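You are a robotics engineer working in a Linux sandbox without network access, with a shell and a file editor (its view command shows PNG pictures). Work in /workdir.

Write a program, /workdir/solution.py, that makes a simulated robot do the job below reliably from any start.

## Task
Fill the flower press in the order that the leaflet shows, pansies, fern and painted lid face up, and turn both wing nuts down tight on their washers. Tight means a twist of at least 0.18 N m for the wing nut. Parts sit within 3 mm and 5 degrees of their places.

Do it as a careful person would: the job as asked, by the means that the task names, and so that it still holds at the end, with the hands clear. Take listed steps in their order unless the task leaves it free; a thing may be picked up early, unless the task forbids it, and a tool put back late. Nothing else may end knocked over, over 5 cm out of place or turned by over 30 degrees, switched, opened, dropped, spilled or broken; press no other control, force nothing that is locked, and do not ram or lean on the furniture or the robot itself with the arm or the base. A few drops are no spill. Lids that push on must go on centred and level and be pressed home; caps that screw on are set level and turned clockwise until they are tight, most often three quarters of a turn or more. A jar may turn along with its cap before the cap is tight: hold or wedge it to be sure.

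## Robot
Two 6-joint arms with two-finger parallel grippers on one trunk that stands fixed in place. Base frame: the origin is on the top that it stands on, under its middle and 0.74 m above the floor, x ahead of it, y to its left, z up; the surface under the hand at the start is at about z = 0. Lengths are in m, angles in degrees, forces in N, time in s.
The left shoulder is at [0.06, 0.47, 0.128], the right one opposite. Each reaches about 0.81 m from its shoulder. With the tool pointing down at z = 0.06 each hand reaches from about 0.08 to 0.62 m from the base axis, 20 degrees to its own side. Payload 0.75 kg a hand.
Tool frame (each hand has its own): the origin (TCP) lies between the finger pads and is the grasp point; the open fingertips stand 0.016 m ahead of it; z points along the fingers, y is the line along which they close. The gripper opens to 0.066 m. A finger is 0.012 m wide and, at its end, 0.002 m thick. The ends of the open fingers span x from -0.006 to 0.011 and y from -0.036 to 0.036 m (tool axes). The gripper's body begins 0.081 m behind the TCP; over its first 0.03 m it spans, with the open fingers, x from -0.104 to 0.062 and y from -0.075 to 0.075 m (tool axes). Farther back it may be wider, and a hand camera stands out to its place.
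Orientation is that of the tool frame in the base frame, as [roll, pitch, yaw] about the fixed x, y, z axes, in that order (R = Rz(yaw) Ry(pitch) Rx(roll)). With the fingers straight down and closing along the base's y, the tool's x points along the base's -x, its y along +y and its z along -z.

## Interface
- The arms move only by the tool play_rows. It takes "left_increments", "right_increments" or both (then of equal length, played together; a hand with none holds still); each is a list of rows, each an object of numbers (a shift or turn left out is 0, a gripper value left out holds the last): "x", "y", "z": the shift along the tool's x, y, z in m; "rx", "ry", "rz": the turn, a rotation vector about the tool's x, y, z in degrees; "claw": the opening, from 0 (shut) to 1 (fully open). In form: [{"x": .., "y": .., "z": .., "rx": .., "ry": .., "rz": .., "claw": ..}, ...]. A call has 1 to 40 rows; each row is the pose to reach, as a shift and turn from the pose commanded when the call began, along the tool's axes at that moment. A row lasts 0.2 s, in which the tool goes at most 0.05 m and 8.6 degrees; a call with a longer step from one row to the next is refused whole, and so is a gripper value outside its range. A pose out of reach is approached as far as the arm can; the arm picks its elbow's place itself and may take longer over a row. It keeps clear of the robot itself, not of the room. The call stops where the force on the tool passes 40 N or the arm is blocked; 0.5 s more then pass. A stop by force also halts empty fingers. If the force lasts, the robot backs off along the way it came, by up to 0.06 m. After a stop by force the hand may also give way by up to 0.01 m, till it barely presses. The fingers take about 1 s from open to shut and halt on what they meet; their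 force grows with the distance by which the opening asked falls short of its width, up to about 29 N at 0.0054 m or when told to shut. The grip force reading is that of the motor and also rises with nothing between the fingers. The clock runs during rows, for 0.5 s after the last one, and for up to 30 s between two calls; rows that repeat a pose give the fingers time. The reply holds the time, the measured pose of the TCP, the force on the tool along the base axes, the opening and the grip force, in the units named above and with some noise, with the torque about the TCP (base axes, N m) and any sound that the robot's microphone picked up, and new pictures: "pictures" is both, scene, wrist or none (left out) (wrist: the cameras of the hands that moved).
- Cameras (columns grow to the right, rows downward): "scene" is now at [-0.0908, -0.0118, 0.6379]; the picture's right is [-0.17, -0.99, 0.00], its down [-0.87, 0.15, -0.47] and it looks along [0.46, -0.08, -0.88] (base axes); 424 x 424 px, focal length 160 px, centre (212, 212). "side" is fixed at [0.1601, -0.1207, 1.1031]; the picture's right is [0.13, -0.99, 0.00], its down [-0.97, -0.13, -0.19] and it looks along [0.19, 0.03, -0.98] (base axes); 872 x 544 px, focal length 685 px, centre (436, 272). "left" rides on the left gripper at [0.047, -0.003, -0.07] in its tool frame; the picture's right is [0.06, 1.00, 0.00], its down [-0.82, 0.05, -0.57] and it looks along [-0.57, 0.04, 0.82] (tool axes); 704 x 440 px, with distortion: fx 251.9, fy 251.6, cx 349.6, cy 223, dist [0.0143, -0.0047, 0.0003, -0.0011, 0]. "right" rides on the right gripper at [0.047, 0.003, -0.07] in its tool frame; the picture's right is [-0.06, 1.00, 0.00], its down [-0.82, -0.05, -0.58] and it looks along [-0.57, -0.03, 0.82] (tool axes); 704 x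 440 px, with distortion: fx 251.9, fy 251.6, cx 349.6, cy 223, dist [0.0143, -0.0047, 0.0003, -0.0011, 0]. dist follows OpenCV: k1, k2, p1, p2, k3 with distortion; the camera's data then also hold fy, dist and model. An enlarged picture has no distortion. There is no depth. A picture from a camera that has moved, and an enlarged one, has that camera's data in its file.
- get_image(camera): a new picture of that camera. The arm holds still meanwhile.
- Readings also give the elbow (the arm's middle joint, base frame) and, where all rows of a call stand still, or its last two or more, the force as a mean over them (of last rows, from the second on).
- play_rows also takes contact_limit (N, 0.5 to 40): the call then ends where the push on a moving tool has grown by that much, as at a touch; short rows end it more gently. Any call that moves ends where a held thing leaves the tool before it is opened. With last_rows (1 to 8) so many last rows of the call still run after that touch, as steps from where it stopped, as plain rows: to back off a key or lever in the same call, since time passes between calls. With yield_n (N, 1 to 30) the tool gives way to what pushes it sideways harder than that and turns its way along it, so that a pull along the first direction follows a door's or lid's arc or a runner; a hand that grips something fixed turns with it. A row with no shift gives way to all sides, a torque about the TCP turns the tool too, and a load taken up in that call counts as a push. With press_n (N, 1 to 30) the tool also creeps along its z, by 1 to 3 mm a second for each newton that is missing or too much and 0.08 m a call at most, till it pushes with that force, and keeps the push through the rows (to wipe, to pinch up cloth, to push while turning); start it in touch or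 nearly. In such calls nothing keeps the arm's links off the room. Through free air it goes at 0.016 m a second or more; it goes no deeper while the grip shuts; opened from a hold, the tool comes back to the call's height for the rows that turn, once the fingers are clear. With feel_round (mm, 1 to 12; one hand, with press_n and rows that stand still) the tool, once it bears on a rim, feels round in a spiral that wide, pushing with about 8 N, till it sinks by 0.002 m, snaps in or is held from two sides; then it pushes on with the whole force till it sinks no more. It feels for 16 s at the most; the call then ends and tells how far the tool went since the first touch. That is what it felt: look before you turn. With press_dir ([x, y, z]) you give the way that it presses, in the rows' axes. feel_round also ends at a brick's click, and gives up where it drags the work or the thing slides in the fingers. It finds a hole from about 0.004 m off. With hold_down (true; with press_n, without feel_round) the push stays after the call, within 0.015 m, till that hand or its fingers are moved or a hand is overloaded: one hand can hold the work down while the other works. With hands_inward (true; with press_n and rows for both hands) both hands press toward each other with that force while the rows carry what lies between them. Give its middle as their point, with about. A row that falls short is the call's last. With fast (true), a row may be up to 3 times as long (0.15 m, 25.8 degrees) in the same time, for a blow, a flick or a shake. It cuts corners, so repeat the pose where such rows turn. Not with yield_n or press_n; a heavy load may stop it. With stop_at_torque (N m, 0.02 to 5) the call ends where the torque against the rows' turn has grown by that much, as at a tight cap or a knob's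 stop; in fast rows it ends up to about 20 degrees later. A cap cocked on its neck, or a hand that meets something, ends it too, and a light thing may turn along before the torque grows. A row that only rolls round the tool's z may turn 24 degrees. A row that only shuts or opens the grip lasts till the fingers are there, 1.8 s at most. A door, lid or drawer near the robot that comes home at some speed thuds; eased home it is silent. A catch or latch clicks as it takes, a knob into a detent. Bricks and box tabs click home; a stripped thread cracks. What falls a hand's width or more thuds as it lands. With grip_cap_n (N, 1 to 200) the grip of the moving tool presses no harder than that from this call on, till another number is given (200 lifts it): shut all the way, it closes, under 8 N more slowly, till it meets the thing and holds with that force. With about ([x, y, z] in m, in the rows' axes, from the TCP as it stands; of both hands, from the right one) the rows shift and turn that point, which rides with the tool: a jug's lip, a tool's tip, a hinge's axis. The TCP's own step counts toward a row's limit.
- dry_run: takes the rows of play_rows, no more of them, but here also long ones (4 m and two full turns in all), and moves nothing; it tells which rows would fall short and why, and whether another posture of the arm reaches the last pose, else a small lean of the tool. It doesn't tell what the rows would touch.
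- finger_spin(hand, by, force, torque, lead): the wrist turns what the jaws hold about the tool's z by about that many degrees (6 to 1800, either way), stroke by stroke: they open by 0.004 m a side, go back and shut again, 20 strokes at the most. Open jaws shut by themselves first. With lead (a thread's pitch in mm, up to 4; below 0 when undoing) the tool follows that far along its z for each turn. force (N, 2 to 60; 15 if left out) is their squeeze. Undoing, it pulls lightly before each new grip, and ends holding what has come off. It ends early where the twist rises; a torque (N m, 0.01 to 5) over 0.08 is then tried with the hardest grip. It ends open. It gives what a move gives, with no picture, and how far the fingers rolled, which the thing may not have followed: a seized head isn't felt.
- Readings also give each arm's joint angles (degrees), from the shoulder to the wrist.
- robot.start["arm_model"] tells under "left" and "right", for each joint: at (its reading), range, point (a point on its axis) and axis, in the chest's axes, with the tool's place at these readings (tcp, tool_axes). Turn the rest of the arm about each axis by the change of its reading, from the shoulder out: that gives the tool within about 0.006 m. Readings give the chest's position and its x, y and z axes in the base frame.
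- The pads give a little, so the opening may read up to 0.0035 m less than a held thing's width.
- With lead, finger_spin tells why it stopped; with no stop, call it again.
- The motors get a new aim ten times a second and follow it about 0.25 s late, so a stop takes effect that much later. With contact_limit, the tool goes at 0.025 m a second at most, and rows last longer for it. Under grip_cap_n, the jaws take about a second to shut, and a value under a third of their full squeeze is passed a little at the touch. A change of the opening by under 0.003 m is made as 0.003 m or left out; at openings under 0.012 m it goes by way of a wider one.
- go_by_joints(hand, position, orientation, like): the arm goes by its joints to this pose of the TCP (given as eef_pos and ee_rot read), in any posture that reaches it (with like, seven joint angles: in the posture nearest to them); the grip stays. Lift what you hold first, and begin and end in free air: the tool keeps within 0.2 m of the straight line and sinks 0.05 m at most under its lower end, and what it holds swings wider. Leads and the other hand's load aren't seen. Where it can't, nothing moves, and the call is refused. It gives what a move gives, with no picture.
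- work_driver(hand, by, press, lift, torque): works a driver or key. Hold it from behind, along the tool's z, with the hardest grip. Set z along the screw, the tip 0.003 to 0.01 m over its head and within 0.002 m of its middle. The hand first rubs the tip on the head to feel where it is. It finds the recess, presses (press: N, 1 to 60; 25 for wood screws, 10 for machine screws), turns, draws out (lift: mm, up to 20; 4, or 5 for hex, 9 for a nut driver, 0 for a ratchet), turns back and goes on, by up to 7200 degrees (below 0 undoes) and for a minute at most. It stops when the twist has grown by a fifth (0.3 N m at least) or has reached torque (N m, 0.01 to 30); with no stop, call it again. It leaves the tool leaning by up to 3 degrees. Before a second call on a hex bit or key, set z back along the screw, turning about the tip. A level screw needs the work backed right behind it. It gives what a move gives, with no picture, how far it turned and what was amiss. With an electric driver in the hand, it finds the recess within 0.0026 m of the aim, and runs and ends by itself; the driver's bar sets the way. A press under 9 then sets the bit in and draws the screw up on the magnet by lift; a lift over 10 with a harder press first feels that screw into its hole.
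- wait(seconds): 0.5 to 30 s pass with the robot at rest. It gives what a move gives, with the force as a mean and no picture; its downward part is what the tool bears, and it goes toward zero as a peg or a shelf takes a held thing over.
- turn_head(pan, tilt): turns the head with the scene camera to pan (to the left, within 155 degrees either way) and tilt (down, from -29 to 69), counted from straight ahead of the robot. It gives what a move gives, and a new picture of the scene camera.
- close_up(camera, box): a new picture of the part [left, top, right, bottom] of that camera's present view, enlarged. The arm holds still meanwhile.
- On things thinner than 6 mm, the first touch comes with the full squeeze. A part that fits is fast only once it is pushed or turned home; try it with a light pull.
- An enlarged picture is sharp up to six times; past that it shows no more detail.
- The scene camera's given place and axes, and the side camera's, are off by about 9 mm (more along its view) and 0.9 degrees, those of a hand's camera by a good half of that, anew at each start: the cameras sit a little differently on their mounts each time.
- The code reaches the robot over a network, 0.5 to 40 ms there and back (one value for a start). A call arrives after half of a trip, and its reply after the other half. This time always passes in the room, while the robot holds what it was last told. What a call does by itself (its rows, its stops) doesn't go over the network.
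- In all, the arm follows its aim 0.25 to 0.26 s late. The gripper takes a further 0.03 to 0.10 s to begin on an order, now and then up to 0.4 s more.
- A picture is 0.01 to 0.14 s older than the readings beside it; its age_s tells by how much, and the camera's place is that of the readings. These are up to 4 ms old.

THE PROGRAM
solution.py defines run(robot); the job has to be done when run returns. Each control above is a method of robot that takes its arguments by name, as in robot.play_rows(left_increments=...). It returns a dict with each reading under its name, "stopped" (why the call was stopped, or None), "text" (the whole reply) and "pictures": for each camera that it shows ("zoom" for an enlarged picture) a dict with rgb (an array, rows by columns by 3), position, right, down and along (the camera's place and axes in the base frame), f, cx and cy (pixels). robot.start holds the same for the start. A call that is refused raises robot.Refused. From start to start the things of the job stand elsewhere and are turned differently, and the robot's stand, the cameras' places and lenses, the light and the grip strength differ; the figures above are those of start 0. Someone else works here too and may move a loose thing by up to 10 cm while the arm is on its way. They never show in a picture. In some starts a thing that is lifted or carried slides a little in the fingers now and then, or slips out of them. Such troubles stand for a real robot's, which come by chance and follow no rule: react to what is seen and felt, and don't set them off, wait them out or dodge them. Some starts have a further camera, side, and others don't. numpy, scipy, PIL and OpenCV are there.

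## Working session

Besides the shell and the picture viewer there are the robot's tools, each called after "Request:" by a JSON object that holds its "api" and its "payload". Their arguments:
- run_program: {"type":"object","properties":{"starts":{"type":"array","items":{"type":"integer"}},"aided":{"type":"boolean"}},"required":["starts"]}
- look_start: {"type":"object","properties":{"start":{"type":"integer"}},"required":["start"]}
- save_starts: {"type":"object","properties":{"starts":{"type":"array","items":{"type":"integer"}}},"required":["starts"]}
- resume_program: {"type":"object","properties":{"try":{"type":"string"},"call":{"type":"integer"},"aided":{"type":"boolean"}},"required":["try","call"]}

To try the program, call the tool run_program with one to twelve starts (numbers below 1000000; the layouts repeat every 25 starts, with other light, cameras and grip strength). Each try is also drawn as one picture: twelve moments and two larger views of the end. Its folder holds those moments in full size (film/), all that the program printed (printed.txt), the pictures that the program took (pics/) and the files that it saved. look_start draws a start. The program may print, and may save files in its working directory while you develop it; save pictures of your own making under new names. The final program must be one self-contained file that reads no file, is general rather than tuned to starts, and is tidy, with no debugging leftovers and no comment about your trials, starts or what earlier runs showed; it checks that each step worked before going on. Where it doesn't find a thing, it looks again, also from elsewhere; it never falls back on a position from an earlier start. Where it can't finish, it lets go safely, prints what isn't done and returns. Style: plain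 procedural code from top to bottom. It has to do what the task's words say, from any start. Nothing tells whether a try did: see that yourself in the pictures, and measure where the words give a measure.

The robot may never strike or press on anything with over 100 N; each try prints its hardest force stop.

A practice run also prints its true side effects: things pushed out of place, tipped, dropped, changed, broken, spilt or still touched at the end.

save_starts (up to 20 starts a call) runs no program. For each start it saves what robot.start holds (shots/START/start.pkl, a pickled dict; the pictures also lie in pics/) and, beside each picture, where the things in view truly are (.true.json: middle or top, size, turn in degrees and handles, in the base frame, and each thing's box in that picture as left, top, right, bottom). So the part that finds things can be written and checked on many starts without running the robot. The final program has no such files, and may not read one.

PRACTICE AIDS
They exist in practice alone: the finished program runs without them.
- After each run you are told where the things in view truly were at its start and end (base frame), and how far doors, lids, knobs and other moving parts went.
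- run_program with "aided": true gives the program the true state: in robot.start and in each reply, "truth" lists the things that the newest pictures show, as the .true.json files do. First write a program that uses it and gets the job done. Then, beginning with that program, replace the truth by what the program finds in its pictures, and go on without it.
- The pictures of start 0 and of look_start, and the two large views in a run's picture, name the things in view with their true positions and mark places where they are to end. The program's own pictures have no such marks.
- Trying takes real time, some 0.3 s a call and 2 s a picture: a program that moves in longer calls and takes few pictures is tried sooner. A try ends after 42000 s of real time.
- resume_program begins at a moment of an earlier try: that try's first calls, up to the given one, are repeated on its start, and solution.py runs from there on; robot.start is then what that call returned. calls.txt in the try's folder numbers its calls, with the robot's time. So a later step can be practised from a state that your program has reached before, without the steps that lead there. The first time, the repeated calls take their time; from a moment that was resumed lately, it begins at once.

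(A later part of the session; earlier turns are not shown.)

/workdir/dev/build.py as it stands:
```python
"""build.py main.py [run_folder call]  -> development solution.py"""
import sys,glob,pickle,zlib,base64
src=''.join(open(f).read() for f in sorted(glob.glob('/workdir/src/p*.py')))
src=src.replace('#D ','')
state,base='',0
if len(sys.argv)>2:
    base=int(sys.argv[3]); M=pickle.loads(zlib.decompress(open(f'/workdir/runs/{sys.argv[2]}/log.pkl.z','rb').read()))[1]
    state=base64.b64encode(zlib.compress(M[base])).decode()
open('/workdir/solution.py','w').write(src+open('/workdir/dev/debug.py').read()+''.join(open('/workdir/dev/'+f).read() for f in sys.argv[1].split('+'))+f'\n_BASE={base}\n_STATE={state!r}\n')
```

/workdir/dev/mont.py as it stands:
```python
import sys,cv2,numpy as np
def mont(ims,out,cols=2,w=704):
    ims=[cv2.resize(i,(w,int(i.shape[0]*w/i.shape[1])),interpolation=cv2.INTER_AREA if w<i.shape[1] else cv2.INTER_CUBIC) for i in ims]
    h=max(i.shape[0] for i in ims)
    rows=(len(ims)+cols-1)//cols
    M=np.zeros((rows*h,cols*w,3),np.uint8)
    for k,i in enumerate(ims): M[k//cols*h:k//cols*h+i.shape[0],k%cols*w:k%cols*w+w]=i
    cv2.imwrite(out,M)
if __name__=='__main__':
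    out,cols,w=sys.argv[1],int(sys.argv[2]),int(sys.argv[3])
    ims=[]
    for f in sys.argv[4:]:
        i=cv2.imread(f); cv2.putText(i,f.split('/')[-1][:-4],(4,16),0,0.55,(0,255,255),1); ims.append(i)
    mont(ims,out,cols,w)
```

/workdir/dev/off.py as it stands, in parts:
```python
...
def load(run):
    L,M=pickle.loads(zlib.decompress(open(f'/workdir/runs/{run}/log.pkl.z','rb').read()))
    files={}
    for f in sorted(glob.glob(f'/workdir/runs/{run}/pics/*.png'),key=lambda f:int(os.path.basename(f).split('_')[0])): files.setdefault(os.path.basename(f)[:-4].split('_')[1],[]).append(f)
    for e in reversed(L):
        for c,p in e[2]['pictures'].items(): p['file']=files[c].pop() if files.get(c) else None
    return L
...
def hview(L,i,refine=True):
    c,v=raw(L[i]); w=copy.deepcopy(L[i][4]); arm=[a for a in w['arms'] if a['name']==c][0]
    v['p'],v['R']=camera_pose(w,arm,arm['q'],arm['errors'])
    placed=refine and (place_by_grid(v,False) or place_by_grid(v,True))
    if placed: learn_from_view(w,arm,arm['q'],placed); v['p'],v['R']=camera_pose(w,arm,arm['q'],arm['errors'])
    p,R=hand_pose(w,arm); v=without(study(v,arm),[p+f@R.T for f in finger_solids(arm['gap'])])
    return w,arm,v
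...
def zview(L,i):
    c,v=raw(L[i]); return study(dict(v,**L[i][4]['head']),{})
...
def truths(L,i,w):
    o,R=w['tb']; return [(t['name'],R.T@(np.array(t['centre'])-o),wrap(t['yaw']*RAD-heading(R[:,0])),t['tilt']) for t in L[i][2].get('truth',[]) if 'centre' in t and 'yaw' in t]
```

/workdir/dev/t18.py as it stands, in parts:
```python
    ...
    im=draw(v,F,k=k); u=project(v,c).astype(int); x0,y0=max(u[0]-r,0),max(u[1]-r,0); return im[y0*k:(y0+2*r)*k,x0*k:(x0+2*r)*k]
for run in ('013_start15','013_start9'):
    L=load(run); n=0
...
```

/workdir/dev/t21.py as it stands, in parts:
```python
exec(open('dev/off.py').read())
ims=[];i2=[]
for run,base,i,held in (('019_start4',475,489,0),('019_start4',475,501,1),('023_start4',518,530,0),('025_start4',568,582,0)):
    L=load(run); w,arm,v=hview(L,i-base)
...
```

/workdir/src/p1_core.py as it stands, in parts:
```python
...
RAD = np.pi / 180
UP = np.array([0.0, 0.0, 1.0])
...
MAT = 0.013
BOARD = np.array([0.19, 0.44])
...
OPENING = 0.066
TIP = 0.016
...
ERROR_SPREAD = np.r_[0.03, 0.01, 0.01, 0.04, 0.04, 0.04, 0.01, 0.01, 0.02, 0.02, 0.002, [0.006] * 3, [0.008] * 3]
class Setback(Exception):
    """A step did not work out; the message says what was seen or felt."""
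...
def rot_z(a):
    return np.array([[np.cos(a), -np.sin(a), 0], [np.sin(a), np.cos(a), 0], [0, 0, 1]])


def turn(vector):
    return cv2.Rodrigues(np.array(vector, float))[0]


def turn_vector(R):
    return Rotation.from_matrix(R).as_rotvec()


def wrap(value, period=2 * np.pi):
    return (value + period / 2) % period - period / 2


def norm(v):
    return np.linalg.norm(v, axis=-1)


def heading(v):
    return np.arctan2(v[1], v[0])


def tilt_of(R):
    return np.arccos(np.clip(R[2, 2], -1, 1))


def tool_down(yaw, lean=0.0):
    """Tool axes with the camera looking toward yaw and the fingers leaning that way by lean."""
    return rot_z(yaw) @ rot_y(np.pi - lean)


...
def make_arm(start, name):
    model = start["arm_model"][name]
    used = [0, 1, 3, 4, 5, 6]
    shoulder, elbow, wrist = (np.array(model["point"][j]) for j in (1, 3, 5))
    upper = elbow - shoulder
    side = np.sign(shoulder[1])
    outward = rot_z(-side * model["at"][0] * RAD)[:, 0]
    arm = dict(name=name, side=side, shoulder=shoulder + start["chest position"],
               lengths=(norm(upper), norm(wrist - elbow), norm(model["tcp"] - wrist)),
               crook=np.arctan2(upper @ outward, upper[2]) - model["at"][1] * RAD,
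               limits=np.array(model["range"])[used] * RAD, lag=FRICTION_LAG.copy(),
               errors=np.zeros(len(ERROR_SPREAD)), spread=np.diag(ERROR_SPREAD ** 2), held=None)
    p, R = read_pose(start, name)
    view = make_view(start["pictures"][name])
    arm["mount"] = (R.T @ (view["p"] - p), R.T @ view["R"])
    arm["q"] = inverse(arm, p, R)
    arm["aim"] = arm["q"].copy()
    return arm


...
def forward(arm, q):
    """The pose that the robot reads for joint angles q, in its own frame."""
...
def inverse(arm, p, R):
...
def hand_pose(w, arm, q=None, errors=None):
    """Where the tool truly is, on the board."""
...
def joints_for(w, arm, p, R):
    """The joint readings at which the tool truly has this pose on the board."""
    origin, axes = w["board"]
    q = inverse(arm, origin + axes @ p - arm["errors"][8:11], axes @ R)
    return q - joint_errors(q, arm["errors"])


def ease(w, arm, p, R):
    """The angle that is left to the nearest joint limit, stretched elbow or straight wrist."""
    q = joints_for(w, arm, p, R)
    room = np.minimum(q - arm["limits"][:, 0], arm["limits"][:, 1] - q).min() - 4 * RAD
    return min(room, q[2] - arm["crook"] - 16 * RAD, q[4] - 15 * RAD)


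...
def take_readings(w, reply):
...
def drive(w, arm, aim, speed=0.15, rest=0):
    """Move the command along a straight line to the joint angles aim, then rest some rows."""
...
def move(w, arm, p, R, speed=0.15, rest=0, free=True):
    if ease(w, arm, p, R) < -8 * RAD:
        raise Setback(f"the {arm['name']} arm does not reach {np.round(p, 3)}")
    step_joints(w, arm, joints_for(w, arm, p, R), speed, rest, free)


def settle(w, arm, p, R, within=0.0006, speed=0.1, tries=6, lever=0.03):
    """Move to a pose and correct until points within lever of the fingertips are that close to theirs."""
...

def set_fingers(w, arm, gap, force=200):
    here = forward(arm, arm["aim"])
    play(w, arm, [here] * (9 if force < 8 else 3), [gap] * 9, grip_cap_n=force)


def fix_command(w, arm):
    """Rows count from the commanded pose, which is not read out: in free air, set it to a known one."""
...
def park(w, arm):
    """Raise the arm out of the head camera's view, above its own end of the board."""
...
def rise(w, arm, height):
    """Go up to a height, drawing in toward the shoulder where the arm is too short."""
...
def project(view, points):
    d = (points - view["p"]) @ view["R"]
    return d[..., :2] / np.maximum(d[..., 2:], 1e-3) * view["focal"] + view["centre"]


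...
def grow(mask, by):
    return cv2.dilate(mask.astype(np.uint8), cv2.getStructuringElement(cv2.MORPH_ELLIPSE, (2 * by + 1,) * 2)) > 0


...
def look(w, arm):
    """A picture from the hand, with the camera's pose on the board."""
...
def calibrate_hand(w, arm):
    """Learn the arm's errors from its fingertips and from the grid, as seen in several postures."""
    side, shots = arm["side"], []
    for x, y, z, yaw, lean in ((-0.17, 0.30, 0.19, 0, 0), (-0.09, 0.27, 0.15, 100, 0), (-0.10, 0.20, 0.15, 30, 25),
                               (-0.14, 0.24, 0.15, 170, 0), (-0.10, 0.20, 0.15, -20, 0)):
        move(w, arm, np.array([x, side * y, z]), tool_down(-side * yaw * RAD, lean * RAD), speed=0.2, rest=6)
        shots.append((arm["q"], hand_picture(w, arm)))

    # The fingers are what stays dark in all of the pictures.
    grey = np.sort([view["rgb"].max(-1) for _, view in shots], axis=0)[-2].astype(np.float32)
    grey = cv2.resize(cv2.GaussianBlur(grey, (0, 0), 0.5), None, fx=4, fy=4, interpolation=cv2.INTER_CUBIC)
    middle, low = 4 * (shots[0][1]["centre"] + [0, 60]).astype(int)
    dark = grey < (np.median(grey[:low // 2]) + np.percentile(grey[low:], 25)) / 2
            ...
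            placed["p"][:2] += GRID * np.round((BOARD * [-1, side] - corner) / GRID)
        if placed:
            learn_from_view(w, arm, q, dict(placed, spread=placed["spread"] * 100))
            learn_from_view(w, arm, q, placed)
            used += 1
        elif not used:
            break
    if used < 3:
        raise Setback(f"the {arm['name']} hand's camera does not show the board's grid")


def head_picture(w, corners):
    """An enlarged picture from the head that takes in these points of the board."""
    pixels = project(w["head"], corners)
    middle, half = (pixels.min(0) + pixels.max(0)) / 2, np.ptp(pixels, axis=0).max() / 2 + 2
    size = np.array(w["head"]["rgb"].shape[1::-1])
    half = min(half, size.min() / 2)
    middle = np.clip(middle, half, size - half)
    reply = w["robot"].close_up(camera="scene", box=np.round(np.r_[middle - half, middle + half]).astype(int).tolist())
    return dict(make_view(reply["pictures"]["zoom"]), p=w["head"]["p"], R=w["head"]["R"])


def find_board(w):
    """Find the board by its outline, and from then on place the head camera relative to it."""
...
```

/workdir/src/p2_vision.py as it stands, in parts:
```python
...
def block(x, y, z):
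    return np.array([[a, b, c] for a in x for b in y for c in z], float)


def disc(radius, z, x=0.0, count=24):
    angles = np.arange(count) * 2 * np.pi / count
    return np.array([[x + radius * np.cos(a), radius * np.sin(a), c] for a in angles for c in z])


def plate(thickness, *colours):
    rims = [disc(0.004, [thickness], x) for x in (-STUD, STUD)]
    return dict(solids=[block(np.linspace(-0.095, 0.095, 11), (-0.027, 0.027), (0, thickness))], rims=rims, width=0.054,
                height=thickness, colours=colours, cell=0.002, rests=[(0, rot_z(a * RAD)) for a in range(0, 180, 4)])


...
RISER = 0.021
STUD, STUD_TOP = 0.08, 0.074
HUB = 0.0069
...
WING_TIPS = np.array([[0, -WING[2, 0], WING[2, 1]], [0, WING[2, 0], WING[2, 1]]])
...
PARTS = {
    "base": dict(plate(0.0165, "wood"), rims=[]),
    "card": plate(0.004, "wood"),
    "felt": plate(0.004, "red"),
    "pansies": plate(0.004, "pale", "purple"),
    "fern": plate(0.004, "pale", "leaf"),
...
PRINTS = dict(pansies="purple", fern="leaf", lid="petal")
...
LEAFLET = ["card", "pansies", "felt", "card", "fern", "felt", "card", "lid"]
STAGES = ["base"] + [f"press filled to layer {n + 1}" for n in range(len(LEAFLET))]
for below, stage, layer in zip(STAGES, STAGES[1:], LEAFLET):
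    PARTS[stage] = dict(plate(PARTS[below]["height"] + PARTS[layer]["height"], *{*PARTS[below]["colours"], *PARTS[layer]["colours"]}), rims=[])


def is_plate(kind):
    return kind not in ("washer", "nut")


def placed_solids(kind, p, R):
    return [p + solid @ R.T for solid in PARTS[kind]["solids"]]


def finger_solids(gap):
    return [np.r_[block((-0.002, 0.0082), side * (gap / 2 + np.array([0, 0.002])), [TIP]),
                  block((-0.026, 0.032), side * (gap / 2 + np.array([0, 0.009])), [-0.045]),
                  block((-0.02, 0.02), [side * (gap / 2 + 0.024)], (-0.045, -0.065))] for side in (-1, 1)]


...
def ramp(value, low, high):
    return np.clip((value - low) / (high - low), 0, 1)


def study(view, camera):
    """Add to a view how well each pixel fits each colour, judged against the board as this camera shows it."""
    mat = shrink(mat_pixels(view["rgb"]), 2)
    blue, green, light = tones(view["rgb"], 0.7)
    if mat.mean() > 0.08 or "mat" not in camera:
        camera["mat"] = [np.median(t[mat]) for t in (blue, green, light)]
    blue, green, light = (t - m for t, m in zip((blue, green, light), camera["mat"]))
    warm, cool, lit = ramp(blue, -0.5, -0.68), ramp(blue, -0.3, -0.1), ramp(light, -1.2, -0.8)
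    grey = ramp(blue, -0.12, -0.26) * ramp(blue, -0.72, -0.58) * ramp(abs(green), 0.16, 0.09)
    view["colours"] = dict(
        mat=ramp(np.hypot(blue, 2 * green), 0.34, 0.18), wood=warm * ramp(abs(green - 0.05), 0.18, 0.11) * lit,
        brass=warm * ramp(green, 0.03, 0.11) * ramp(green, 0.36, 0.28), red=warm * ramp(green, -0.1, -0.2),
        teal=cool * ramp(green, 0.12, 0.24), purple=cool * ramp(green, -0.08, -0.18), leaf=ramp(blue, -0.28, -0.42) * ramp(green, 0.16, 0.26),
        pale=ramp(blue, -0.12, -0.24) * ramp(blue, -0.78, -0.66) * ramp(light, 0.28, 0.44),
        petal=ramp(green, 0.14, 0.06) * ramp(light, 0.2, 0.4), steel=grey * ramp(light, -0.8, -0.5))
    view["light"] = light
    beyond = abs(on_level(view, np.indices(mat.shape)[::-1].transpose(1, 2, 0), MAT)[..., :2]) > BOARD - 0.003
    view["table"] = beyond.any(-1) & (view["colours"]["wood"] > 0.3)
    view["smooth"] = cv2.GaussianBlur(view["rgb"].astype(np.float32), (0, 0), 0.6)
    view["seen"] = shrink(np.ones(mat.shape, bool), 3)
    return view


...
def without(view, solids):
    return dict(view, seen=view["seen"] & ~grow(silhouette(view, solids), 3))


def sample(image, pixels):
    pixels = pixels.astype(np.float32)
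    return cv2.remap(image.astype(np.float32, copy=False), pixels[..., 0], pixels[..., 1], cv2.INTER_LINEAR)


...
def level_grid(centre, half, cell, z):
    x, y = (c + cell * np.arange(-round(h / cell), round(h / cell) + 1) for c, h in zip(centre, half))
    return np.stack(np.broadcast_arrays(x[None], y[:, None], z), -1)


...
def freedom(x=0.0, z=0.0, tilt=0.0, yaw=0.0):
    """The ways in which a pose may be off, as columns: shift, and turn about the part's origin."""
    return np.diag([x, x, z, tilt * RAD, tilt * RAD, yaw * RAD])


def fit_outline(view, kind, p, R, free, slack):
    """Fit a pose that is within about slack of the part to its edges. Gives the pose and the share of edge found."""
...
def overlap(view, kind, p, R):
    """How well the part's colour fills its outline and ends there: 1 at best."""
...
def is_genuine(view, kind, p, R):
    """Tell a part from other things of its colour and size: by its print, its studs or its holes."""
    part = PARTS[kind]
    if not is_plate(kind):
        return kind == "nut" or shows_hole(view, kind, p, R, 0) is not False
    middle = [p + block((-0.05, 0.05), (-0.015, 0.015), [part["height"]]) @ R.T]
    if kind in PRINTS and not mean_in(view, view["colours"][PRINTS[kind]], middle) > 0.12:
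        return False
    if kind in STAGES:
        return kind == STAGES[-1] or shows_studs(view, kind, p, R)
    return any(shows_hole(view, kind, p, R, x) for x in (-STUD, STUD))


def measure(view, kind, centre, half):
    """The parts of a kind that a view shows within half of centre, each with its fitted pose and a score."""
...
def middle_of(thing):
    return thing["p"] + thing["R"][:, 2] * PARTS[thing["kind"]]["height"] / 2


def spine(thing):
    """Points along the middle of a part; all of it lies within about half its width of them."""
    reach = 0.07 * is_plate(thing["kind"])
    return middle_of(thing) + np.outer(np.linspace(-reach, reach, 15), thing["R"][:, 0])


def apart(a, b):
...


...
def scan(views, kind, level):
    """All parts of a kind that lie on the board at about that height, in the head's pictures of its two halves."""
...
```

```bash
cd /workdir && cp -r src /tmp/src_before_c5 && cat > dev/t22.py <<'E'
exec(open('dev/off.py').read())
src=open('src/p2_vision.py').read()
for lo,hi in ((-0.5,-0.68),(-0.35,-0.55),(-0.25,-0.45)):
    exec(src.replace('brass=warm *','brass=ramp(blue, %s, %s) *'%(lo,hi)))
    out=[]
    for run,base,i in (('019_start4',475,484),('019_start4',475,489),('019_start4',475,501),('023_start4',518,530),('025_start4',568,582)):
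        L=load(run); w,arm,v=hview(L,i-base)
        hp=hand_pose(w,arm)[0]
        n,c,yaw,_=min([t for t in truths(L,i-base,w) if 'wing' in t[0]],key=lambda t:norm(t[1]-hp))
        p,R,sh=fit_outline(v,'nut',c-0.010*UP,rot_z(yaw+np.pi/2),freedom(0.002,0.002,0.3,5),0.003)
        out.append('%s %.2f %.2f'%((p-c+0.01*UP)*1000,sh,overlap(v,'nut',p,R)))
    print(lo,out)
    for run in ('013_start1','013_start15','013_start9','014_start0','014_start4'):
        L=load(run); z=[i for i,e in enumerate(L) if e[0]=='close_up' and 'survey' in e[3]][:2]
        t0=time.time(); F=scan([zview(L,i) for i in z],'nut',MAT)
        T=[t for t in truths(L,0,L[z[0]][4]) if 'wing' in t[0]]
        print('  ',run,'%.0fs'%(time.time()-t0),['%.2f d%.1f t%.0f'%(f['score'],1000*min([norm(middle_of(f)[:2]-t[1][:2]) for t in T]+[9]),tilt_of(f['R'])/RAD) for f in F[:4]])
E
python3 dev/t22.py
```

```text
-0.5 ['[ 0.3  0.1 -0.2] 0.71 0.65', '[ 0.3 -0.1 -0.1] 0.58 0.65', '[ 0.6 -0.3 -0. ] 0.55 0.73', '[0.9 0.4 0. ] 0.94 0.79', '[ 0.3 -0.4  0.2] 0.83 0.70']Traceback (most recent call last):
  File "/workdir/dev/t22.py", line 16, in <module>
    T=[t for t in truths(L,0,L[z[0]][4]) if 'wing' in t[0]]
                               ~^^^
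IndexError: list index out of range
```

```bash
cd /workdir && sed -i "s/ and 'survey' in e\[3\]\]\[:2\]/ and 'find_board' not in e[3]][:2]/" dev/t22.py && python3 dev/t22.py
```

```text
-0.5 ['[ 0.3  0.1 -0.2] 0.71 0.65', '[ 0.3 -0.1 -0.1] 0.58 0.65', '[ 0.6 -0.3 -0. ] 0.55 0.73', '[0.9 0.4 0. ] 0.94 0.79', '[ 0.3 -0.4  0.2] 0.83 0.70']
   013_start1 1s []
   013_start15 1s []
   013_start9 1s []
   014_start0 4s ['0.87 d4.3 t90', '0.79 d4.1 t90', '0.41 d362.2 t115']
   014_start4 4s ['0.87 d1.5 t90', '0.82 d2.8 t90']
-0.35 ['[ 0.4  0.1 -0.3] 0.83 0.69', '[ 0.6 -0.  -0.4] 0.85 0.77', '[ 0.8 -0.3  0.1] 0.78 0.83', '[ 0.9  0.3 -0. ] 0.98 0.81', '[ 0.3 -0.3  0.2] 0.89 0.71']
   013_start1 1s []
   013_start15 1s []
   013_start9 1s []
   014_start0 4s ['0.88 d4.3 t90', '0.81 d4.5 t90', '0.41 d362.2 t115']
   014_start4 4s ['0.87 d1.5 t90', '0.83 d2.8 t90', '0.55 d190.5 t90', '0.48 d223.9 t115']
-0.25 ['[ 0.4  0.1 -0.3] 0.89 0.71', '[ 0.5 -0.  -0.4] 0.92 0.79', '[ 0.9 -0.4  0.1] 0.80 0.84', '[ 0.9  0.3 -0. ] 0.98 0.80', '[ 0.3 -0.4  0.2] 0.89 0.71']
   013_start1 1s []
   013_start15 1s []
   013_start9 1s []
   014_start0 4s ['0.88 d4.3 t90', '0.80 d4.4 t90', '0.41 d362.2 t115']
   014_start4 4s ['0.87 d1.5 t90', '0.83 d3.4 t90', '0.51 d197.7 t0']
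```

```bash
cd /workdir && python3 - <<'E'
import re
def sub(path, a, b):
    s=open(path).read(); assert s.count(a)==1,(path,a,s.count(a)); open(path,'w').write(s.replace(a,b))
p='src/p2_vision.py'
sub(p,'''        brass=warm * ramp(green, 0.03, 0.11) * ramp(green, 0.36, 0.28), red=warm * ramp(green, -0.1, -0.2),''','''        brass=ramp(blue, -0.35, -0.55) * ramp(green, 0.03, 0.11) * ramp(green, 0.36, 0.28), red=warm * ramp(green, -0.1, -0.2),''')
sub(p,'''for below, stage, layer in zip(STAGES, STAGES[1:], LEAFLET):
    PARTS[stage] = dict(plate(PARTS[below]["height"] + PARTS[layer]["height"], *{*PARTS[below]["colours"], *PARTS[layer]["colours"]}), rims=[])
''','''for below, stage, layer in zip(STAGES, STAGES[1:], LEAFLET):
    PARTS[stage] = dict(plate(PARTS[below]["height"] + PARTS[layer]["height"], *{*PARTS[below]["colours"], *PARTS[layer]["colours"]}), rims=[])
FILLED = STAGES[-1]
''')
sub(p,'kind == STAGES[-1] or','kind == FILLED or')
p='src/p1_core.py'
sub(p,'''def set_fingers(w, arm, gap, force=200):''','''def roll(w, arm, by, step=22.5 * RAD, **options):
    """Turn the tool about its own axis, clockwise from above if by is positive. Gives why it was stopped, if it was."""
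    angles = np.linspace(0, by / RAD, int(np.ceil(abs(by) / step)) + 1)[1:]
    rows = [dict(rz=float(angle)) for angle in np.r_[angles, angles[-1]]]
    reply = take_readings(w, w["robot"].play_rows(**{arm["name"] + "_increments": rows}, **options))
    arm["aim"] = arm["q"].copy() if reply["stopped"] else arm["aim"] + by * np.eye(6)[5]
    return reply["stopped"]


def set_fingers(w, arm, gap, force=200):''')
E
cat > src/p3_hands.py <<'E'


# ---------------------------------------------------------------- looking round

def get_bearings(w):
    for arm in w["arms"]:
        park(w, arm)
    if "head" not in w:
        find_board(w)
    for arm in w["arms"]:
        if not arm["calibrated"]:
            calibrate_hand(w, arm)
            park(w, arm)


def survey(w):
    """With the arms out of the way, picture the board and note where it is bare."""
    halves = [block((-0.2, 0.2), (-0.02 * side, 0.46 * side), (0, 0.05)) for side in (1, -1)]
    w["views"] = [study(head_picture(w, corners), w["head"]) for corners in halves]
    cells = level_grid((0, 0), BOARD + 0.01, 0.003, MAT)
    left, right = (sample(view["colours"]["mat"], project(view, cells)) > 0.5 for view in w["views"])
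    inner = (abs(cells[..., :2]) < BOARD - 0.012).all(-1)
    taken = ~np.where(cells[..., 1] > 0, left, right) & inner
    taken = grow(ndimage.binary_opening(taken, np.ones((2, 2))), 1)
    w["maps"] = dict(cells=cells, room=ndimage.distance_transform_edt(~taken) * 0.003,
                     tops=cells[::2, ::2][taken[::2, ::2]] + 0.02 * UP)


def see(w, arm):
    """A picture from one hand, less the fingers of both."""
    view = study(look(w, arm), arm)
    poses = [hand_pose(w, each) for each in w["arms"]]
    return without(view, [p + solid @ R.T for each, (p, R) in zip(w["arms"], poses) for solid in finger_solids(each["gap"])])


def rated(w, things):
    """The things that are likely enough and not in the press, the surest first; one that was missed before counts less."""
    things = [dict(thing, score=thing["score"] - 0.15 * sum(kind == thing["kind"] and norm(p - thing["p"]) < 0.02 for kind, p in w["missed"]))
              for thing in things if thing["kind"] in STAGES or apart(thing, w["press"]) > 0.03]
    return sorted([thing for thing in things if thing["score"] > 0.58], key=lambda thing: -thing["score"])


def in_view(w, kind, views):
    return rated(w, scan(views, kind, MAT if kind == "nut" or kind in STAGES else RISER))


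def locate(w, kind):
    """The loose parts of a kind. Where the head shows none, the hands look from several places."""
    found = in_view(w, kind, w["views"])
    for x, y, yaw in ((-0.2, 0.2, 0), (-0.1, 0.3, 90), (-0.02, 0.24, 150)):
        if not found:
            views = []
            for arm in w["arms"]:
                move(w, arm, np.array([x, arm["side"] * y, 0.2]), tool_down(-arm["side"] * yaw * RAD), speed=0.2, rest=3)
                views.append(see(w, arm))
                park(w, arm)
            found = in_view(w, kind, views)
    if not found:
        raise Setback(f"no camera shows the {kind}")
    #D say('located', kind, [('%.2f' % t['score'], middle_of(t)[:2] * 1000) for t in found[:4]])
    return found


def stack_top(w):
    return MAT + PARTS[w["press"]["kind"]]["height"]


def on_press(w, x, height):
    """The point at x along the press and at a height over the floor of the board's frame."""
    return np.r_[(w["press"]["p"] + x * w["press"]["R"][:, 0])[:2], height]


# ---------------------------------------------------------------- room for the hand

# Boxes that hold the hand above its fingertips, as lowest and highest corner in the tool frame.
HAND_BOXES = np.array([[[-0.025, -0.078, -0.102], [0.028, 0.078, -0.07]], [[0.03, -0.015, -0.1], [0.066, 0.015, -0.068]],
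                       [[-0.115, -0.03, -0.145], [-0.04, 0.03, -0.094]], [[-0.04, -0.03, -0.2], [0.03, 0.03, -0.1]]])
STUD_TIP = MAT + STUD_TOP


def clearance(w, p, R, gap):
    """The least distance of the hand, but for its fingertips, from the board and what stands on it."""
    fingers = [[[-half, min(side * gap / 2, side * (gap / 2 + thick)), z - 0.03], [half + 0.004, max(side * gap / 2, side * (gap / 2 + thick)), z]]
               for side in (-1, 1) for z, half, thick in ((-0.012, 0.022, 0.02), (-0.042, 0.03, 0.024))]
    boxes = np.r_[HAND_BOXES, fingers]
    studs = [on_press(w, x, z) for x in (-STUD, STUD) for z in np.arange(STUD_TIP, 0.03, -0.005)]
    lid = w["press"]["p"] + block(np.linspace(-0.095, 0.095, 20), (-0.025, 0, 0.025), [stack_top(w) - MAT]) @ w["press"]["R"].T
    points = (np.r_[w["maps"]["tops"], studs, lid] - p) @ R
    points = points[norm(points) < 0.23]
    outside = np.maximum(boxes[:, None, 0] - points, points - boxes[:, None, 1])
    lowest = min((p + block(*box.T) @ R.T)[:, 2].min() for box in boxes)
    return min(lowest - MAT, np.min(norm(np.maximum(outside, 0)) + np.minimum(outside.max(-1), 0), initial=1))


def held_pose(w, arm):
    p, R = hand_pose(w, arm)
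    return p + R @ arm["held"]["p"], R @ arm["held"]["R"]


def tool_pose(arm, p, R):
    """The pose of the tool that gives the held part this pose."""
    axes = R @ arm["held"]["R"].T
    return p - axes @ arm["held"]["p"], axes


def hang(arm, R):
    """How far the fingers and what they hold reach below the grasp point, with the tool turned to R."""
    solids = finger_solids(arm["gap"])
    if arm["held"]:
        solids += placed_solids(arm["held"]["kind"], arm["held"]["p"], arm["held"]["R"])
    return -(np.concatenate(solids) @ R[2]).min()


def free_height(w, arm, R):
    """The height at which the hand and its load pass over all that stands on the board."""
    if arm["held"] and arm["held"]["kind"] in STAGES:
        return 0.045 + hang(arm, R)
    return STUD_TIP + 0.015 + 0.01 * any("nut" in fitted for fitted in w["fitted"].values()) + hang(arm, R)


def lift_clear(w, arm):
    rise(w, arm, free_height(w, arm, hand_pose(w, arm)[1]))


def lean_to_reach(w, arm, p, R):
    origin, axes = w["board"]
    outward = p - axes.T @ (arm["shoulder"] - origin)
    axis = np.cross(outward, UP) / norm(outward[:2])
    leaned = [turn(angle * RAD * axis) @ R for angle in range(0, 31, 2)]
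    return next((option for option in leaned if ease(w, arm, p, option) > -2 * RAD), R)


def travel(w, arm, p, R):
    """Rise, then cross the board to above a pose."""
    lift_clear(w, arm)
    above = np.r_[p[:2], max(p[2], free_height(w, arm, R))]
    move(w, arm, above, lean_to_reach(w, arm, above, R), speed=0.12 if arm["held"] else 0.2, rest=3)


def lower(w, arm, height, speed=0.04):
    """Go straight down to a height; the joints that set the sideways place stay as they are."""
    p, R = hand_pose(w, arm)
    move(w, arm, np.r_[p[:2], height], R, speed, rest=3, free=False)
    short = hand_pose(w, arm)[0][2] - height
    if 0.0012 < short < 0.0045:
        p, R = forward(arm, arm["aim"])
        drive(w, arm, inverse(arm, p - short * UP, R), speed, rest=3)


# ---------------------------------------------------------------- taking and setting down

# The grip on each kind, the place on the pads that meets it, and how far from its middle a layer is taken.
SQUEEZE = dict(card=14, felt=14, pansies=14, fern=14, lid=20, washer=12, nut=15)
PAD = np.array([0.003, 0, TIP])
OFF_MIDDLE = 0.035

# A lying nut is taken with the hand leaning one way, and stood up with it leaning the other way.
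NUT_LEANS = ((-18, 50), (24, -42))


def is_lying(thing):
    return thing["kind"] == "nut" and tilt_of(thing["R"]) > 30 * RAD


def grips_on(arm, thing):
    """Ways to grip a part: the tool's place and axes, and a small mark against the less liked ones."""
    kind, p, R = thing["kind"], thing["p"], thing["R"]
    if is_lying(thing):
        tips = (p + WING_TIPS @ R.T).mean(0)
        axes = [tool_down(heading(R[:, 2]) + np.pi * (lean > 0), lean * RAD) for lean, _ in NUT_LEANS]
        return [(np.r_[tips[:2], MAT] - A @ (PAD + [0.002 * np.sign(-A[2, 0]), 0, 0]), A, 0.1 * k) for k, A in enumerate(axes)]
    if kind == "nut":
        axes = [tool_down(heading(R[:, 0]) + yaw) for yaw in (0, np.pi)]
        return [(p + R[:, 2] * 0.005 + TIP * UP, A, 0) for A in axes]
    if kind == "washer":
        axes = [tool_down(yaw * RAD) for yaw in range(0, 360, 15)]
        return [(p - 0.002 * UP - A @ PAD, A, 0.1 * abs(A[1, 0])) for A in axes]
    if kind in STAGES:
        ways = [(R @ tool_down(yaw, lean * RAD), x, abs(x) + abs(lean) / 100) for yaw in (0, np.pi)
                for x in (-0.025, 0, 0.025) for lean in (-16, -8, 0, 8, 16)]
        return [(p + R @ [x, 0, 0.005] - A @ PAD, A, mark) for A, x, mark in ways]
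    axes = [R @ tool_down(yaw) for yaw in (0, np.pi)]
    return [(p + OFF_MIDDLE * A[:, 0] - 0.002 * R[:, 2] - A @ PAD, A, 0.3 * (arm["side"] * A[0, 0] < 0 and kind in PRINTS)) for A in axes]


def opening_for(kind):
    return min(PARTS[kind]["width"] + 0.014, OPENING)


def best_grip(w, arm, thing, view=None):
    """The grip that the arm reaches with most room to spare: its merit (under 0 if none will do), place and axes."""
    view = view or w["views"][int(thing["p"][1] < 0)]
    gap, options = opening_for(thing["kind"]), []
    for p, R, mark in grips_on(arm, thing):
        p = p + UP * max(MAT - (p + block((-0.002, 0.008), [0], [TIP]) @ R.T)[:, 2].min() - 0.0003, 0)
        reach = ease(w, arm, p, R) / (12 * RAD) + 0.5
        if reach < 0:
            options.append((reach, p, R))
            continue
        feet = p + block((-0.002, 0.003, 0.008), np.outer((-1, 1), gap / 2 + np.array([-0.003, 0, 0.003])).ravel(), [TIP]) @ R.T
        pixels = project(view, feet)[None]
        crowded = (sample(view["seen"], pixels) * (1 - sample(view["colours"]["mat"], pixels))).mean()
        room = clearance(w, p, R, gap) / 0.008
        options.append((min(reach, room, 1.5) * (1 - 0.7 * crowded) * (1 - mark), p, R))
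    return max(options, key=lambda grip: grip[0])


def best_arm(w, thing):
    merit, arm = max(((best_grip(w, arm, thing)[0], arm) for arm in w["arms"]), key=lambda pair: pair[0])
    if merit < 0:
        w["missed"].append((thing["kind"], thing["p"]))
        raise Setback(f"neither hand can grip the {thing['kind']} where it lies")
    return arm


def snap_to_rest(thing):
    """A part that is seen level and near the board or its risers lies exactly so."""
    if tilt_of(thing["R"]) < 3 * RAD:
        for level in (MAT, RISER):
            if abs(thing["p"][2] - level) < 0.003:
                return dict(thing, p=np.r_[thing["p"][:2], level], R=rot_z(heading(thing["R"][:, 0])))
    return thing


def look_closer(w, arm, thing, half):
    """Find a part again in the hand's camera."""
    view = see(w, arm)
    level = MAT if is_lying(thing) else thing["p"][2]
    found = [t for t in measure(view, thing["kind"], np.r_[middle_of(thing)[:2], level], half) if t["score"] > 0.55]
    if not found:
        w["missed"].append((thing["kind"], thing["p"]))
        raise Setback(f"the hand's camera does not show the {thing['kind']} where it was seen before")
    thing = max(found, key=lambda t: t["score"] - 3 * norm(middle_of(t) - middle_of(thing)))
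    rested = snap_to_rest(thing)
    if rested is not thing:
        p, R, _ = fit_outline(view, thing["kind"], rested["p"], rested["R"], freedom(x=0.002, yaw=3), 0.002)
        thing = dict(thing, p=p, R=R)
    #D say('closer', thing['kind'], '%.2f' % thing['score'], middle_of(thing) * 1000, 'tilt %.0f' % (tilt_of(thing['R']) / RAD), 'roll %.0f' % (np.arcsin(thing['R'][2, 1]) / RAD), trs(w, thing['kind'], near=thing['p']))
    return thing, view


def take(w, arm, thing):
    """Look at a part from far and from near, grip it and make sure that it is held."""
    kind = thing["kind"]
    _, p, R = best_grip(w, arm, thing)
    set_fingers(w, arm, OPENING)
    travel(w, arm, p, tool_down(heading(-R[:, 0])))
    thing, view = look_closer(w, arm, thing, 0.06)
    merit, p, R = best_grip(w, arm, thing, view)
    if merit < 0:
        raise Setback(f"the {arm['name']} hand has no room to grip the {kind}")
    hover = (PARTS[kind]["height"] + 0.008) * UP
    travel(w, arm, p, R)
    set_fingers(w, arm, opening_for(kind))
    move(w, arm, p + hover, lean_to_reach(w, arm, p + hover, R), speed=0.1, rest=3)
    thing, _ = look_closer(w, arm, thing, 0.012)
    p, R, _ = min(grips_on(arm, thing), key=lambda grip: norm(grip[0] - p) + 0.1 * norm(turn_vector(grip[1] @ R.T)))
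    settle(w, arm, p + hover / 2, R, within=0.0015 if is_plate(kind) else 0.0008)
    lower(w, arm, max(p[2], MAT + hang(arm, R) - 0.0005))
    p, R = hand_pose(w, arm)
    set_fingers(w, arm, 0, SQUEEZE.get(kind, 25))
    #D say('gripped', hs(w, arm))
    if abs(arm["gap"] - PARTS[kind]["width"] + 0.001) > 0.0035:
        raise Setback(f"the fingers shut to {arm['gap'] * 1000:.0f} mm, not on the {kind}")

    # Shutting centres the part between the fingers, and squares a flat-sided one with them.
    place, axes = R.T @ (thing["p"] - p), R.T @ thing["R"]
    if is_plate(kind):
        square = turn(np.cross(axes[:, 1], [0, np.sign(axes[1, 1]), 0]))
        place, axes = PAD + square @ (place - PAD), square @ axes
    place[1] -= (place + axes @ WING_TIPS.mean(0) * (kind == "nut"))[1]
    arm["held"] = dict(kind=kind, p=place, R=axes, gap=arm["gap"], origin=thing)


def measure_hold(w, arm, view):
    """See how the part sits in the fingers now. Gives how far that is from how it sat before."""
    held, (p, R) = arm["held"], hand_pose(w, arm)
    kind, before = held["kind"], held_pose(w, arm)
    free = np.kron(np.eye(2), R) * ([0.004, 0.001, 0.003, RAD, 6 * RAD, RAD] if is_plate(kind) else [0.003, 0.001, 0.0015, 0, 0, 3 * RAD])
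    place, axes, share = fit_outline(view, kind, *before, free, 0.002)
    #D say('first %.2f' % share)
    if share < (0.75 if is_plate(kind) else 0.55):
        free[3:, 4] = 6 * RAD * R[:, 1]
        tries = [(before[0] + R @ [x, 0, z], turn(R[:, 1] * pitch * RAD) @ before[1])
                 for x in (-0.006, 0, 0.006) for z in (0, 0.003) for pitch in (-12, -4, 0, 4, 12)]
        place, axes, share = max([(place, axes, share + 0.05)] + [fit_outline(view, kind, *guess, free, 0.004) for guess in tries], key=lambda fit: fit[2])
    if share < 0.4:
        raise Setback(f"the {kind} is not seen between the fingers")
    moved = norm(np.concatenate(placed_solids(kind, place, axes)) - np.concatenate(placed_solids(kind, *before))).max()
    held.update(p=R.T @ (place - p), R=R.T @ axes)
    #D say('hold %.2f moved %.1f' % (share, moved * 1000), held['p'] * 1000, 'z', held['R'][:2, 2] / RAD, 'at', place * 1000, 'tilt', axes[:2, 2] / RAD, trs(w, kind, near=place))
    return moved


def let_go(w, arm):
    arm["held"] = None
    set_fingers(w, arm, min(arm["gap"] + 0.016, OPENING))
    lift_clear(w, arm)


def set_down(w, arm, p, R, floor=MAT):
    """Stand the held part on the board or its risers, with the tool above p and turned to R."""
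    travel(w, arm, p, R)
    settle(w, arm, np.r_[p[:2], floor + hang(arm, R) + 0.01], R, within=0.002, tries=2)
    lower(w, arm, floor + hang(arm, hand_pose(w, arm)[1]) - 0.0005)
    #D say('down', hs(w, arm))
    let_go(w, arm)


def put_back(w, arm):
    thing = arm["held"]["origin"]
    set_down(w, arm, *tool_pose(arm, thing["p"], thing["R"]), floor=MAT if thing["kind"] == "nut" else thing["p"][2])


def set_aside(w, arm, near, taker, keep_off=None):
    """Set the held part down on bare board within the taker's reach, as near to a point as there is room; a nut on its foot."""
    held, maps = arm["held"], w["maps"]
    if held["kind"] == "nut" and abs(held["R"][2, 2]) < 0.85:
        lean = NUT_LEANS[int(held["R"][0, 2] > 0)][1] * RAD
        options = [tool_down(yaw * RAD, lean) for yaw in range(0, 360, 20)]
    else:
        options = [rot_z(yaw * RAD) @ held["R"].T for yaw in range(0, 360, 45)]
    radius = PARTS[held["kind"]]["width"] / 2 + 0.018
    usable = (maps["room"] > radius) & (abs(maps["cells"][..., :2]) < BOARD - radius).all(-1)
    spots = maps["cells"][::3, ::3][usable[::3, ::3]]
    for spot in spots[np.argsort(norm(spots[:, :2] - near[:2]))]:
        if ease(w, taker, spot + 0.05 * UP, tool_down(0)) < 2 * RAD:
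            continue
        choices = []
        for R in options:
            thing = dict(kind=held["kind"], p=spot, R=rot_z(heading((R @ held["R"])[:, 0])))
            p = np.r_[(spot - R @ held["p"])[:2], MAT + hang(arm, R)]
            cells = (spine(thing)[None, :, :2] - maps["cells"][0, 0, :2]) / 0.003
            if (ease(w, arm, p, R) > 0 and sample(maps["room"] * usable, cells).min() > radius
                    and (not keep_off or apart(thing, keep_off) > radius + 0.045)):
                choices.append((min(ease(w, arm, p, R) / (20 * RAD), clearance(w, p, R, opening_for(held["kind"])) / 0.015), p, R))
        merit, p, R = max(choices, key=lambda choice: choice[0], default=(0, None, None))
        if merit > 0.3:
            return set_down(w, arm, p, R)
    raise Setback(f"there is no room to set the {held['kind']} down")
E
cat > src/p4_task.py <<'E'


# ---------------------------------------------------------------- the work place

def work_place(w):
    """Where the press is to stand: along the near edge of the board, between the two arms."""
    return dict(w["press"], p=np.array([-0.145, -w["board"][0][1], MAT]), R=rot_z(np.pi / 2))


def find_press(w):
    """Place the press, with its x axis toward the stud of the left arm."""
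    press = w["press"]
    found = in_view(w, press["kind"], w["views"])
    if not found and ("p" not in press or w["press in doubt"]):
        found = locate(w, press["kind"])
    if found:
        press.update(p=np.r_[found[0]["p"][:2], MAT], R=rot_z(heading(found[0]["R"][:, 0]) % np.pi))
    w["press in doubt"] = False
    #D say('press', ['%.2f' % t['score'] for t in found], press['p'] * 1000, '%.1f' % (heading(press['R'][:, 0]) / RAD), trs(w, 'base'))


def is_at_work_place(w):
    press, goal = w["press"], work_place(w)
    ends = [on_press(w, STUD * side, MAT) - goal["p"] - goal["R"] @ [STUD * side, 0, 0] for side in (1, -1)]
    reach = [ease(w, arm, on_press(w, STUD * arm["side"], STUD_TIP + 0.04), tool_down(0)) for arm in w["arms"]]
    return norm(np.array(ends)).max() < 0.03 and min(reach) > 2 * RAD and abs(press["p"][0]) < BOARD[0] - 0.025


def is_in_the_way(w, thing):
    return apart(thing, work_place(w)) < PARTS[thing["kind"]]["width"] / 2 + (0.055 if thing["kind"] == "nut" else 0.036)


def shift_part(w, thing, taker=None):
    """Move a part out of the work place and toward the arm that is to take it; a nut is stood up on the way."""
    arm = taker if taker and best_grip(w, taker, thing)[0] > 0.2 else best_arm(w, thing)
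    taker, goal = taker or arm, work_place(w)
    take(w, arm, thing)
    rise(w, arm, 0.06)
    measure_hold(w, arm, see(w, arm))
    near = goal["p"] + [0.015, 0.22 * taker["side"], 0] if thing["kind"] == "nut" else thing["p"]
    set_aside(w, arm, near, taker, goal if arm is taker else None)


def is_ready_for(w, arm, thing):
    return not is_lying(thing) and best_grip(w, arm, thing)[0] > 0.2


def ready_a_nut(w):
    """Stand one more nut up beside the work place, on the side of the arm that will need it. Gives whether one needed that."""
    takers = [arm for arm in w["arms"] if "nut" not in w["fitted"][arm["side"]]]
    nuts = sorted(in_view(w, "nut", w["views"])[:len(takers)], key=lambda nut: -nut["p"][1])
    #D say('nuts', [('%.2f' % t['score'], middle_of(t)[:2] * 1000, round(tilt_of(t['R']) / RAD)) for t in nuts])
    if len(nuts) < len(takers):
        takers = [max(takers, key=lambda arm: best_grip(w, arm, nut)[0]) for nut in nuts]
    waiting = [(nut, arm) for nut, arm in zip(nuts, takers) if is_in_the_way(w, nut) or not is_ready_for(w, arm, nut)]
    if waiting:
        shift_part(w, *max(waiting, key=lambda pair: best_grip(w, pair[1], pair[0])[0]))
    return bool(waiting)


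def move_press(w):
    """Clear the work place and stand the press there."""
    if ready_a_nut(w):
        return
    goal = work_place(w)
    if sample(w["maps"]["room"], (spine(goal)[None, :, :2] - w["maps"]["cells"][0, 0, :2]) / 0.003).min() < 0.03:
        for kind in dict.fromkeys(LEAFLET + ["washer"]):
            for thing in in_view(w, kind, w["views"]):
                if is_in_the_way(w, thing):
                    return shift_part(w, thing)
    arm = best_arm(w, w["press"])
    w["press in doubt"] = True
    take(w, arm, w["press"])
    options = [tool_pose(arm, goal["p"], goal["R"] @ rot_z(yaw)) for yaw in (0, np.pi)]
    if any(w["fitted"].values()):
        options = [min(options, key=lambda pose: norm(turn_vector(pose[1] @ hand_pose(w, arm)[1].T)))]
    set_down(w, arm, *max(options, key=lambda pose: ease(w, arm, *pose)))
    w["press"] = goal


# ---------------------------------------------------------------- onto the studs

def along_press(w, arm):
    """Tool axes that point down, with the camera looking toward the other arm's end of the press."""
    return w["press"]["R"] @ tool_down(np.pi * (arm["side"] > 0))


def seat_of(w, arm, kind):
    """Where a part comes to rest on the press."""
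    return on_press(w, 0 if is_plate(kind) else STUD * arm["side"], stack_top(w) + PARTS["washer"]["height"] * (kind == "nut"))


def view_press(w, arm, kind):
    """A picture of the press from above the seat of a part."""
    travel(w, arm, on_press(w, arm["side"] * (OFF_MIDDLE if is_plate(kind) else STUD + 0.02), 0), along_press(w, arm))
    return see(w, arm)


def measure_press(w, arm, view):
    """Place the press by its body, and then exactly by those studs that are to take a part."""
    press = w["press"]
    if arm["held"]:
        view = without(view, placed_solids(arm["held"]["kind"], *held_pose(w, arm)))
    p, R, share = fit_outline(view, press["kind"], press["p"], press["R"], freedom(x=0.004, yaw=3), 0.005)
    #D say('body %.2f' % share, p * 1000, '%.1f' % (heading(R[:, 0]) / RAD), trs(w, 'base'))
    if arm["held"]:
        if press["kind"] == FILLED:
            view = without(view, [p + disc(0.02, (0.05, 0.09), -STUD * arm["side"]) @ R.T])
        p, R, share = fit_outline(view, "studs", p, R, freedom(x=0.0015, yaw=1), 0.002)
        #D say('studs %.2f' % share, p * 1000, '%.1f' % (heading(R[:, 0]) / RAD))
    if share < 0.4:
        w["press in doubt"] = True
        raise Setback("the hand's camera does not show the press where it was")
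    press.update(p=p, R=R)


def bring_over(w, arm):
    """Carry the held part to where the studs show beside it, look, and then line it up just above them."""
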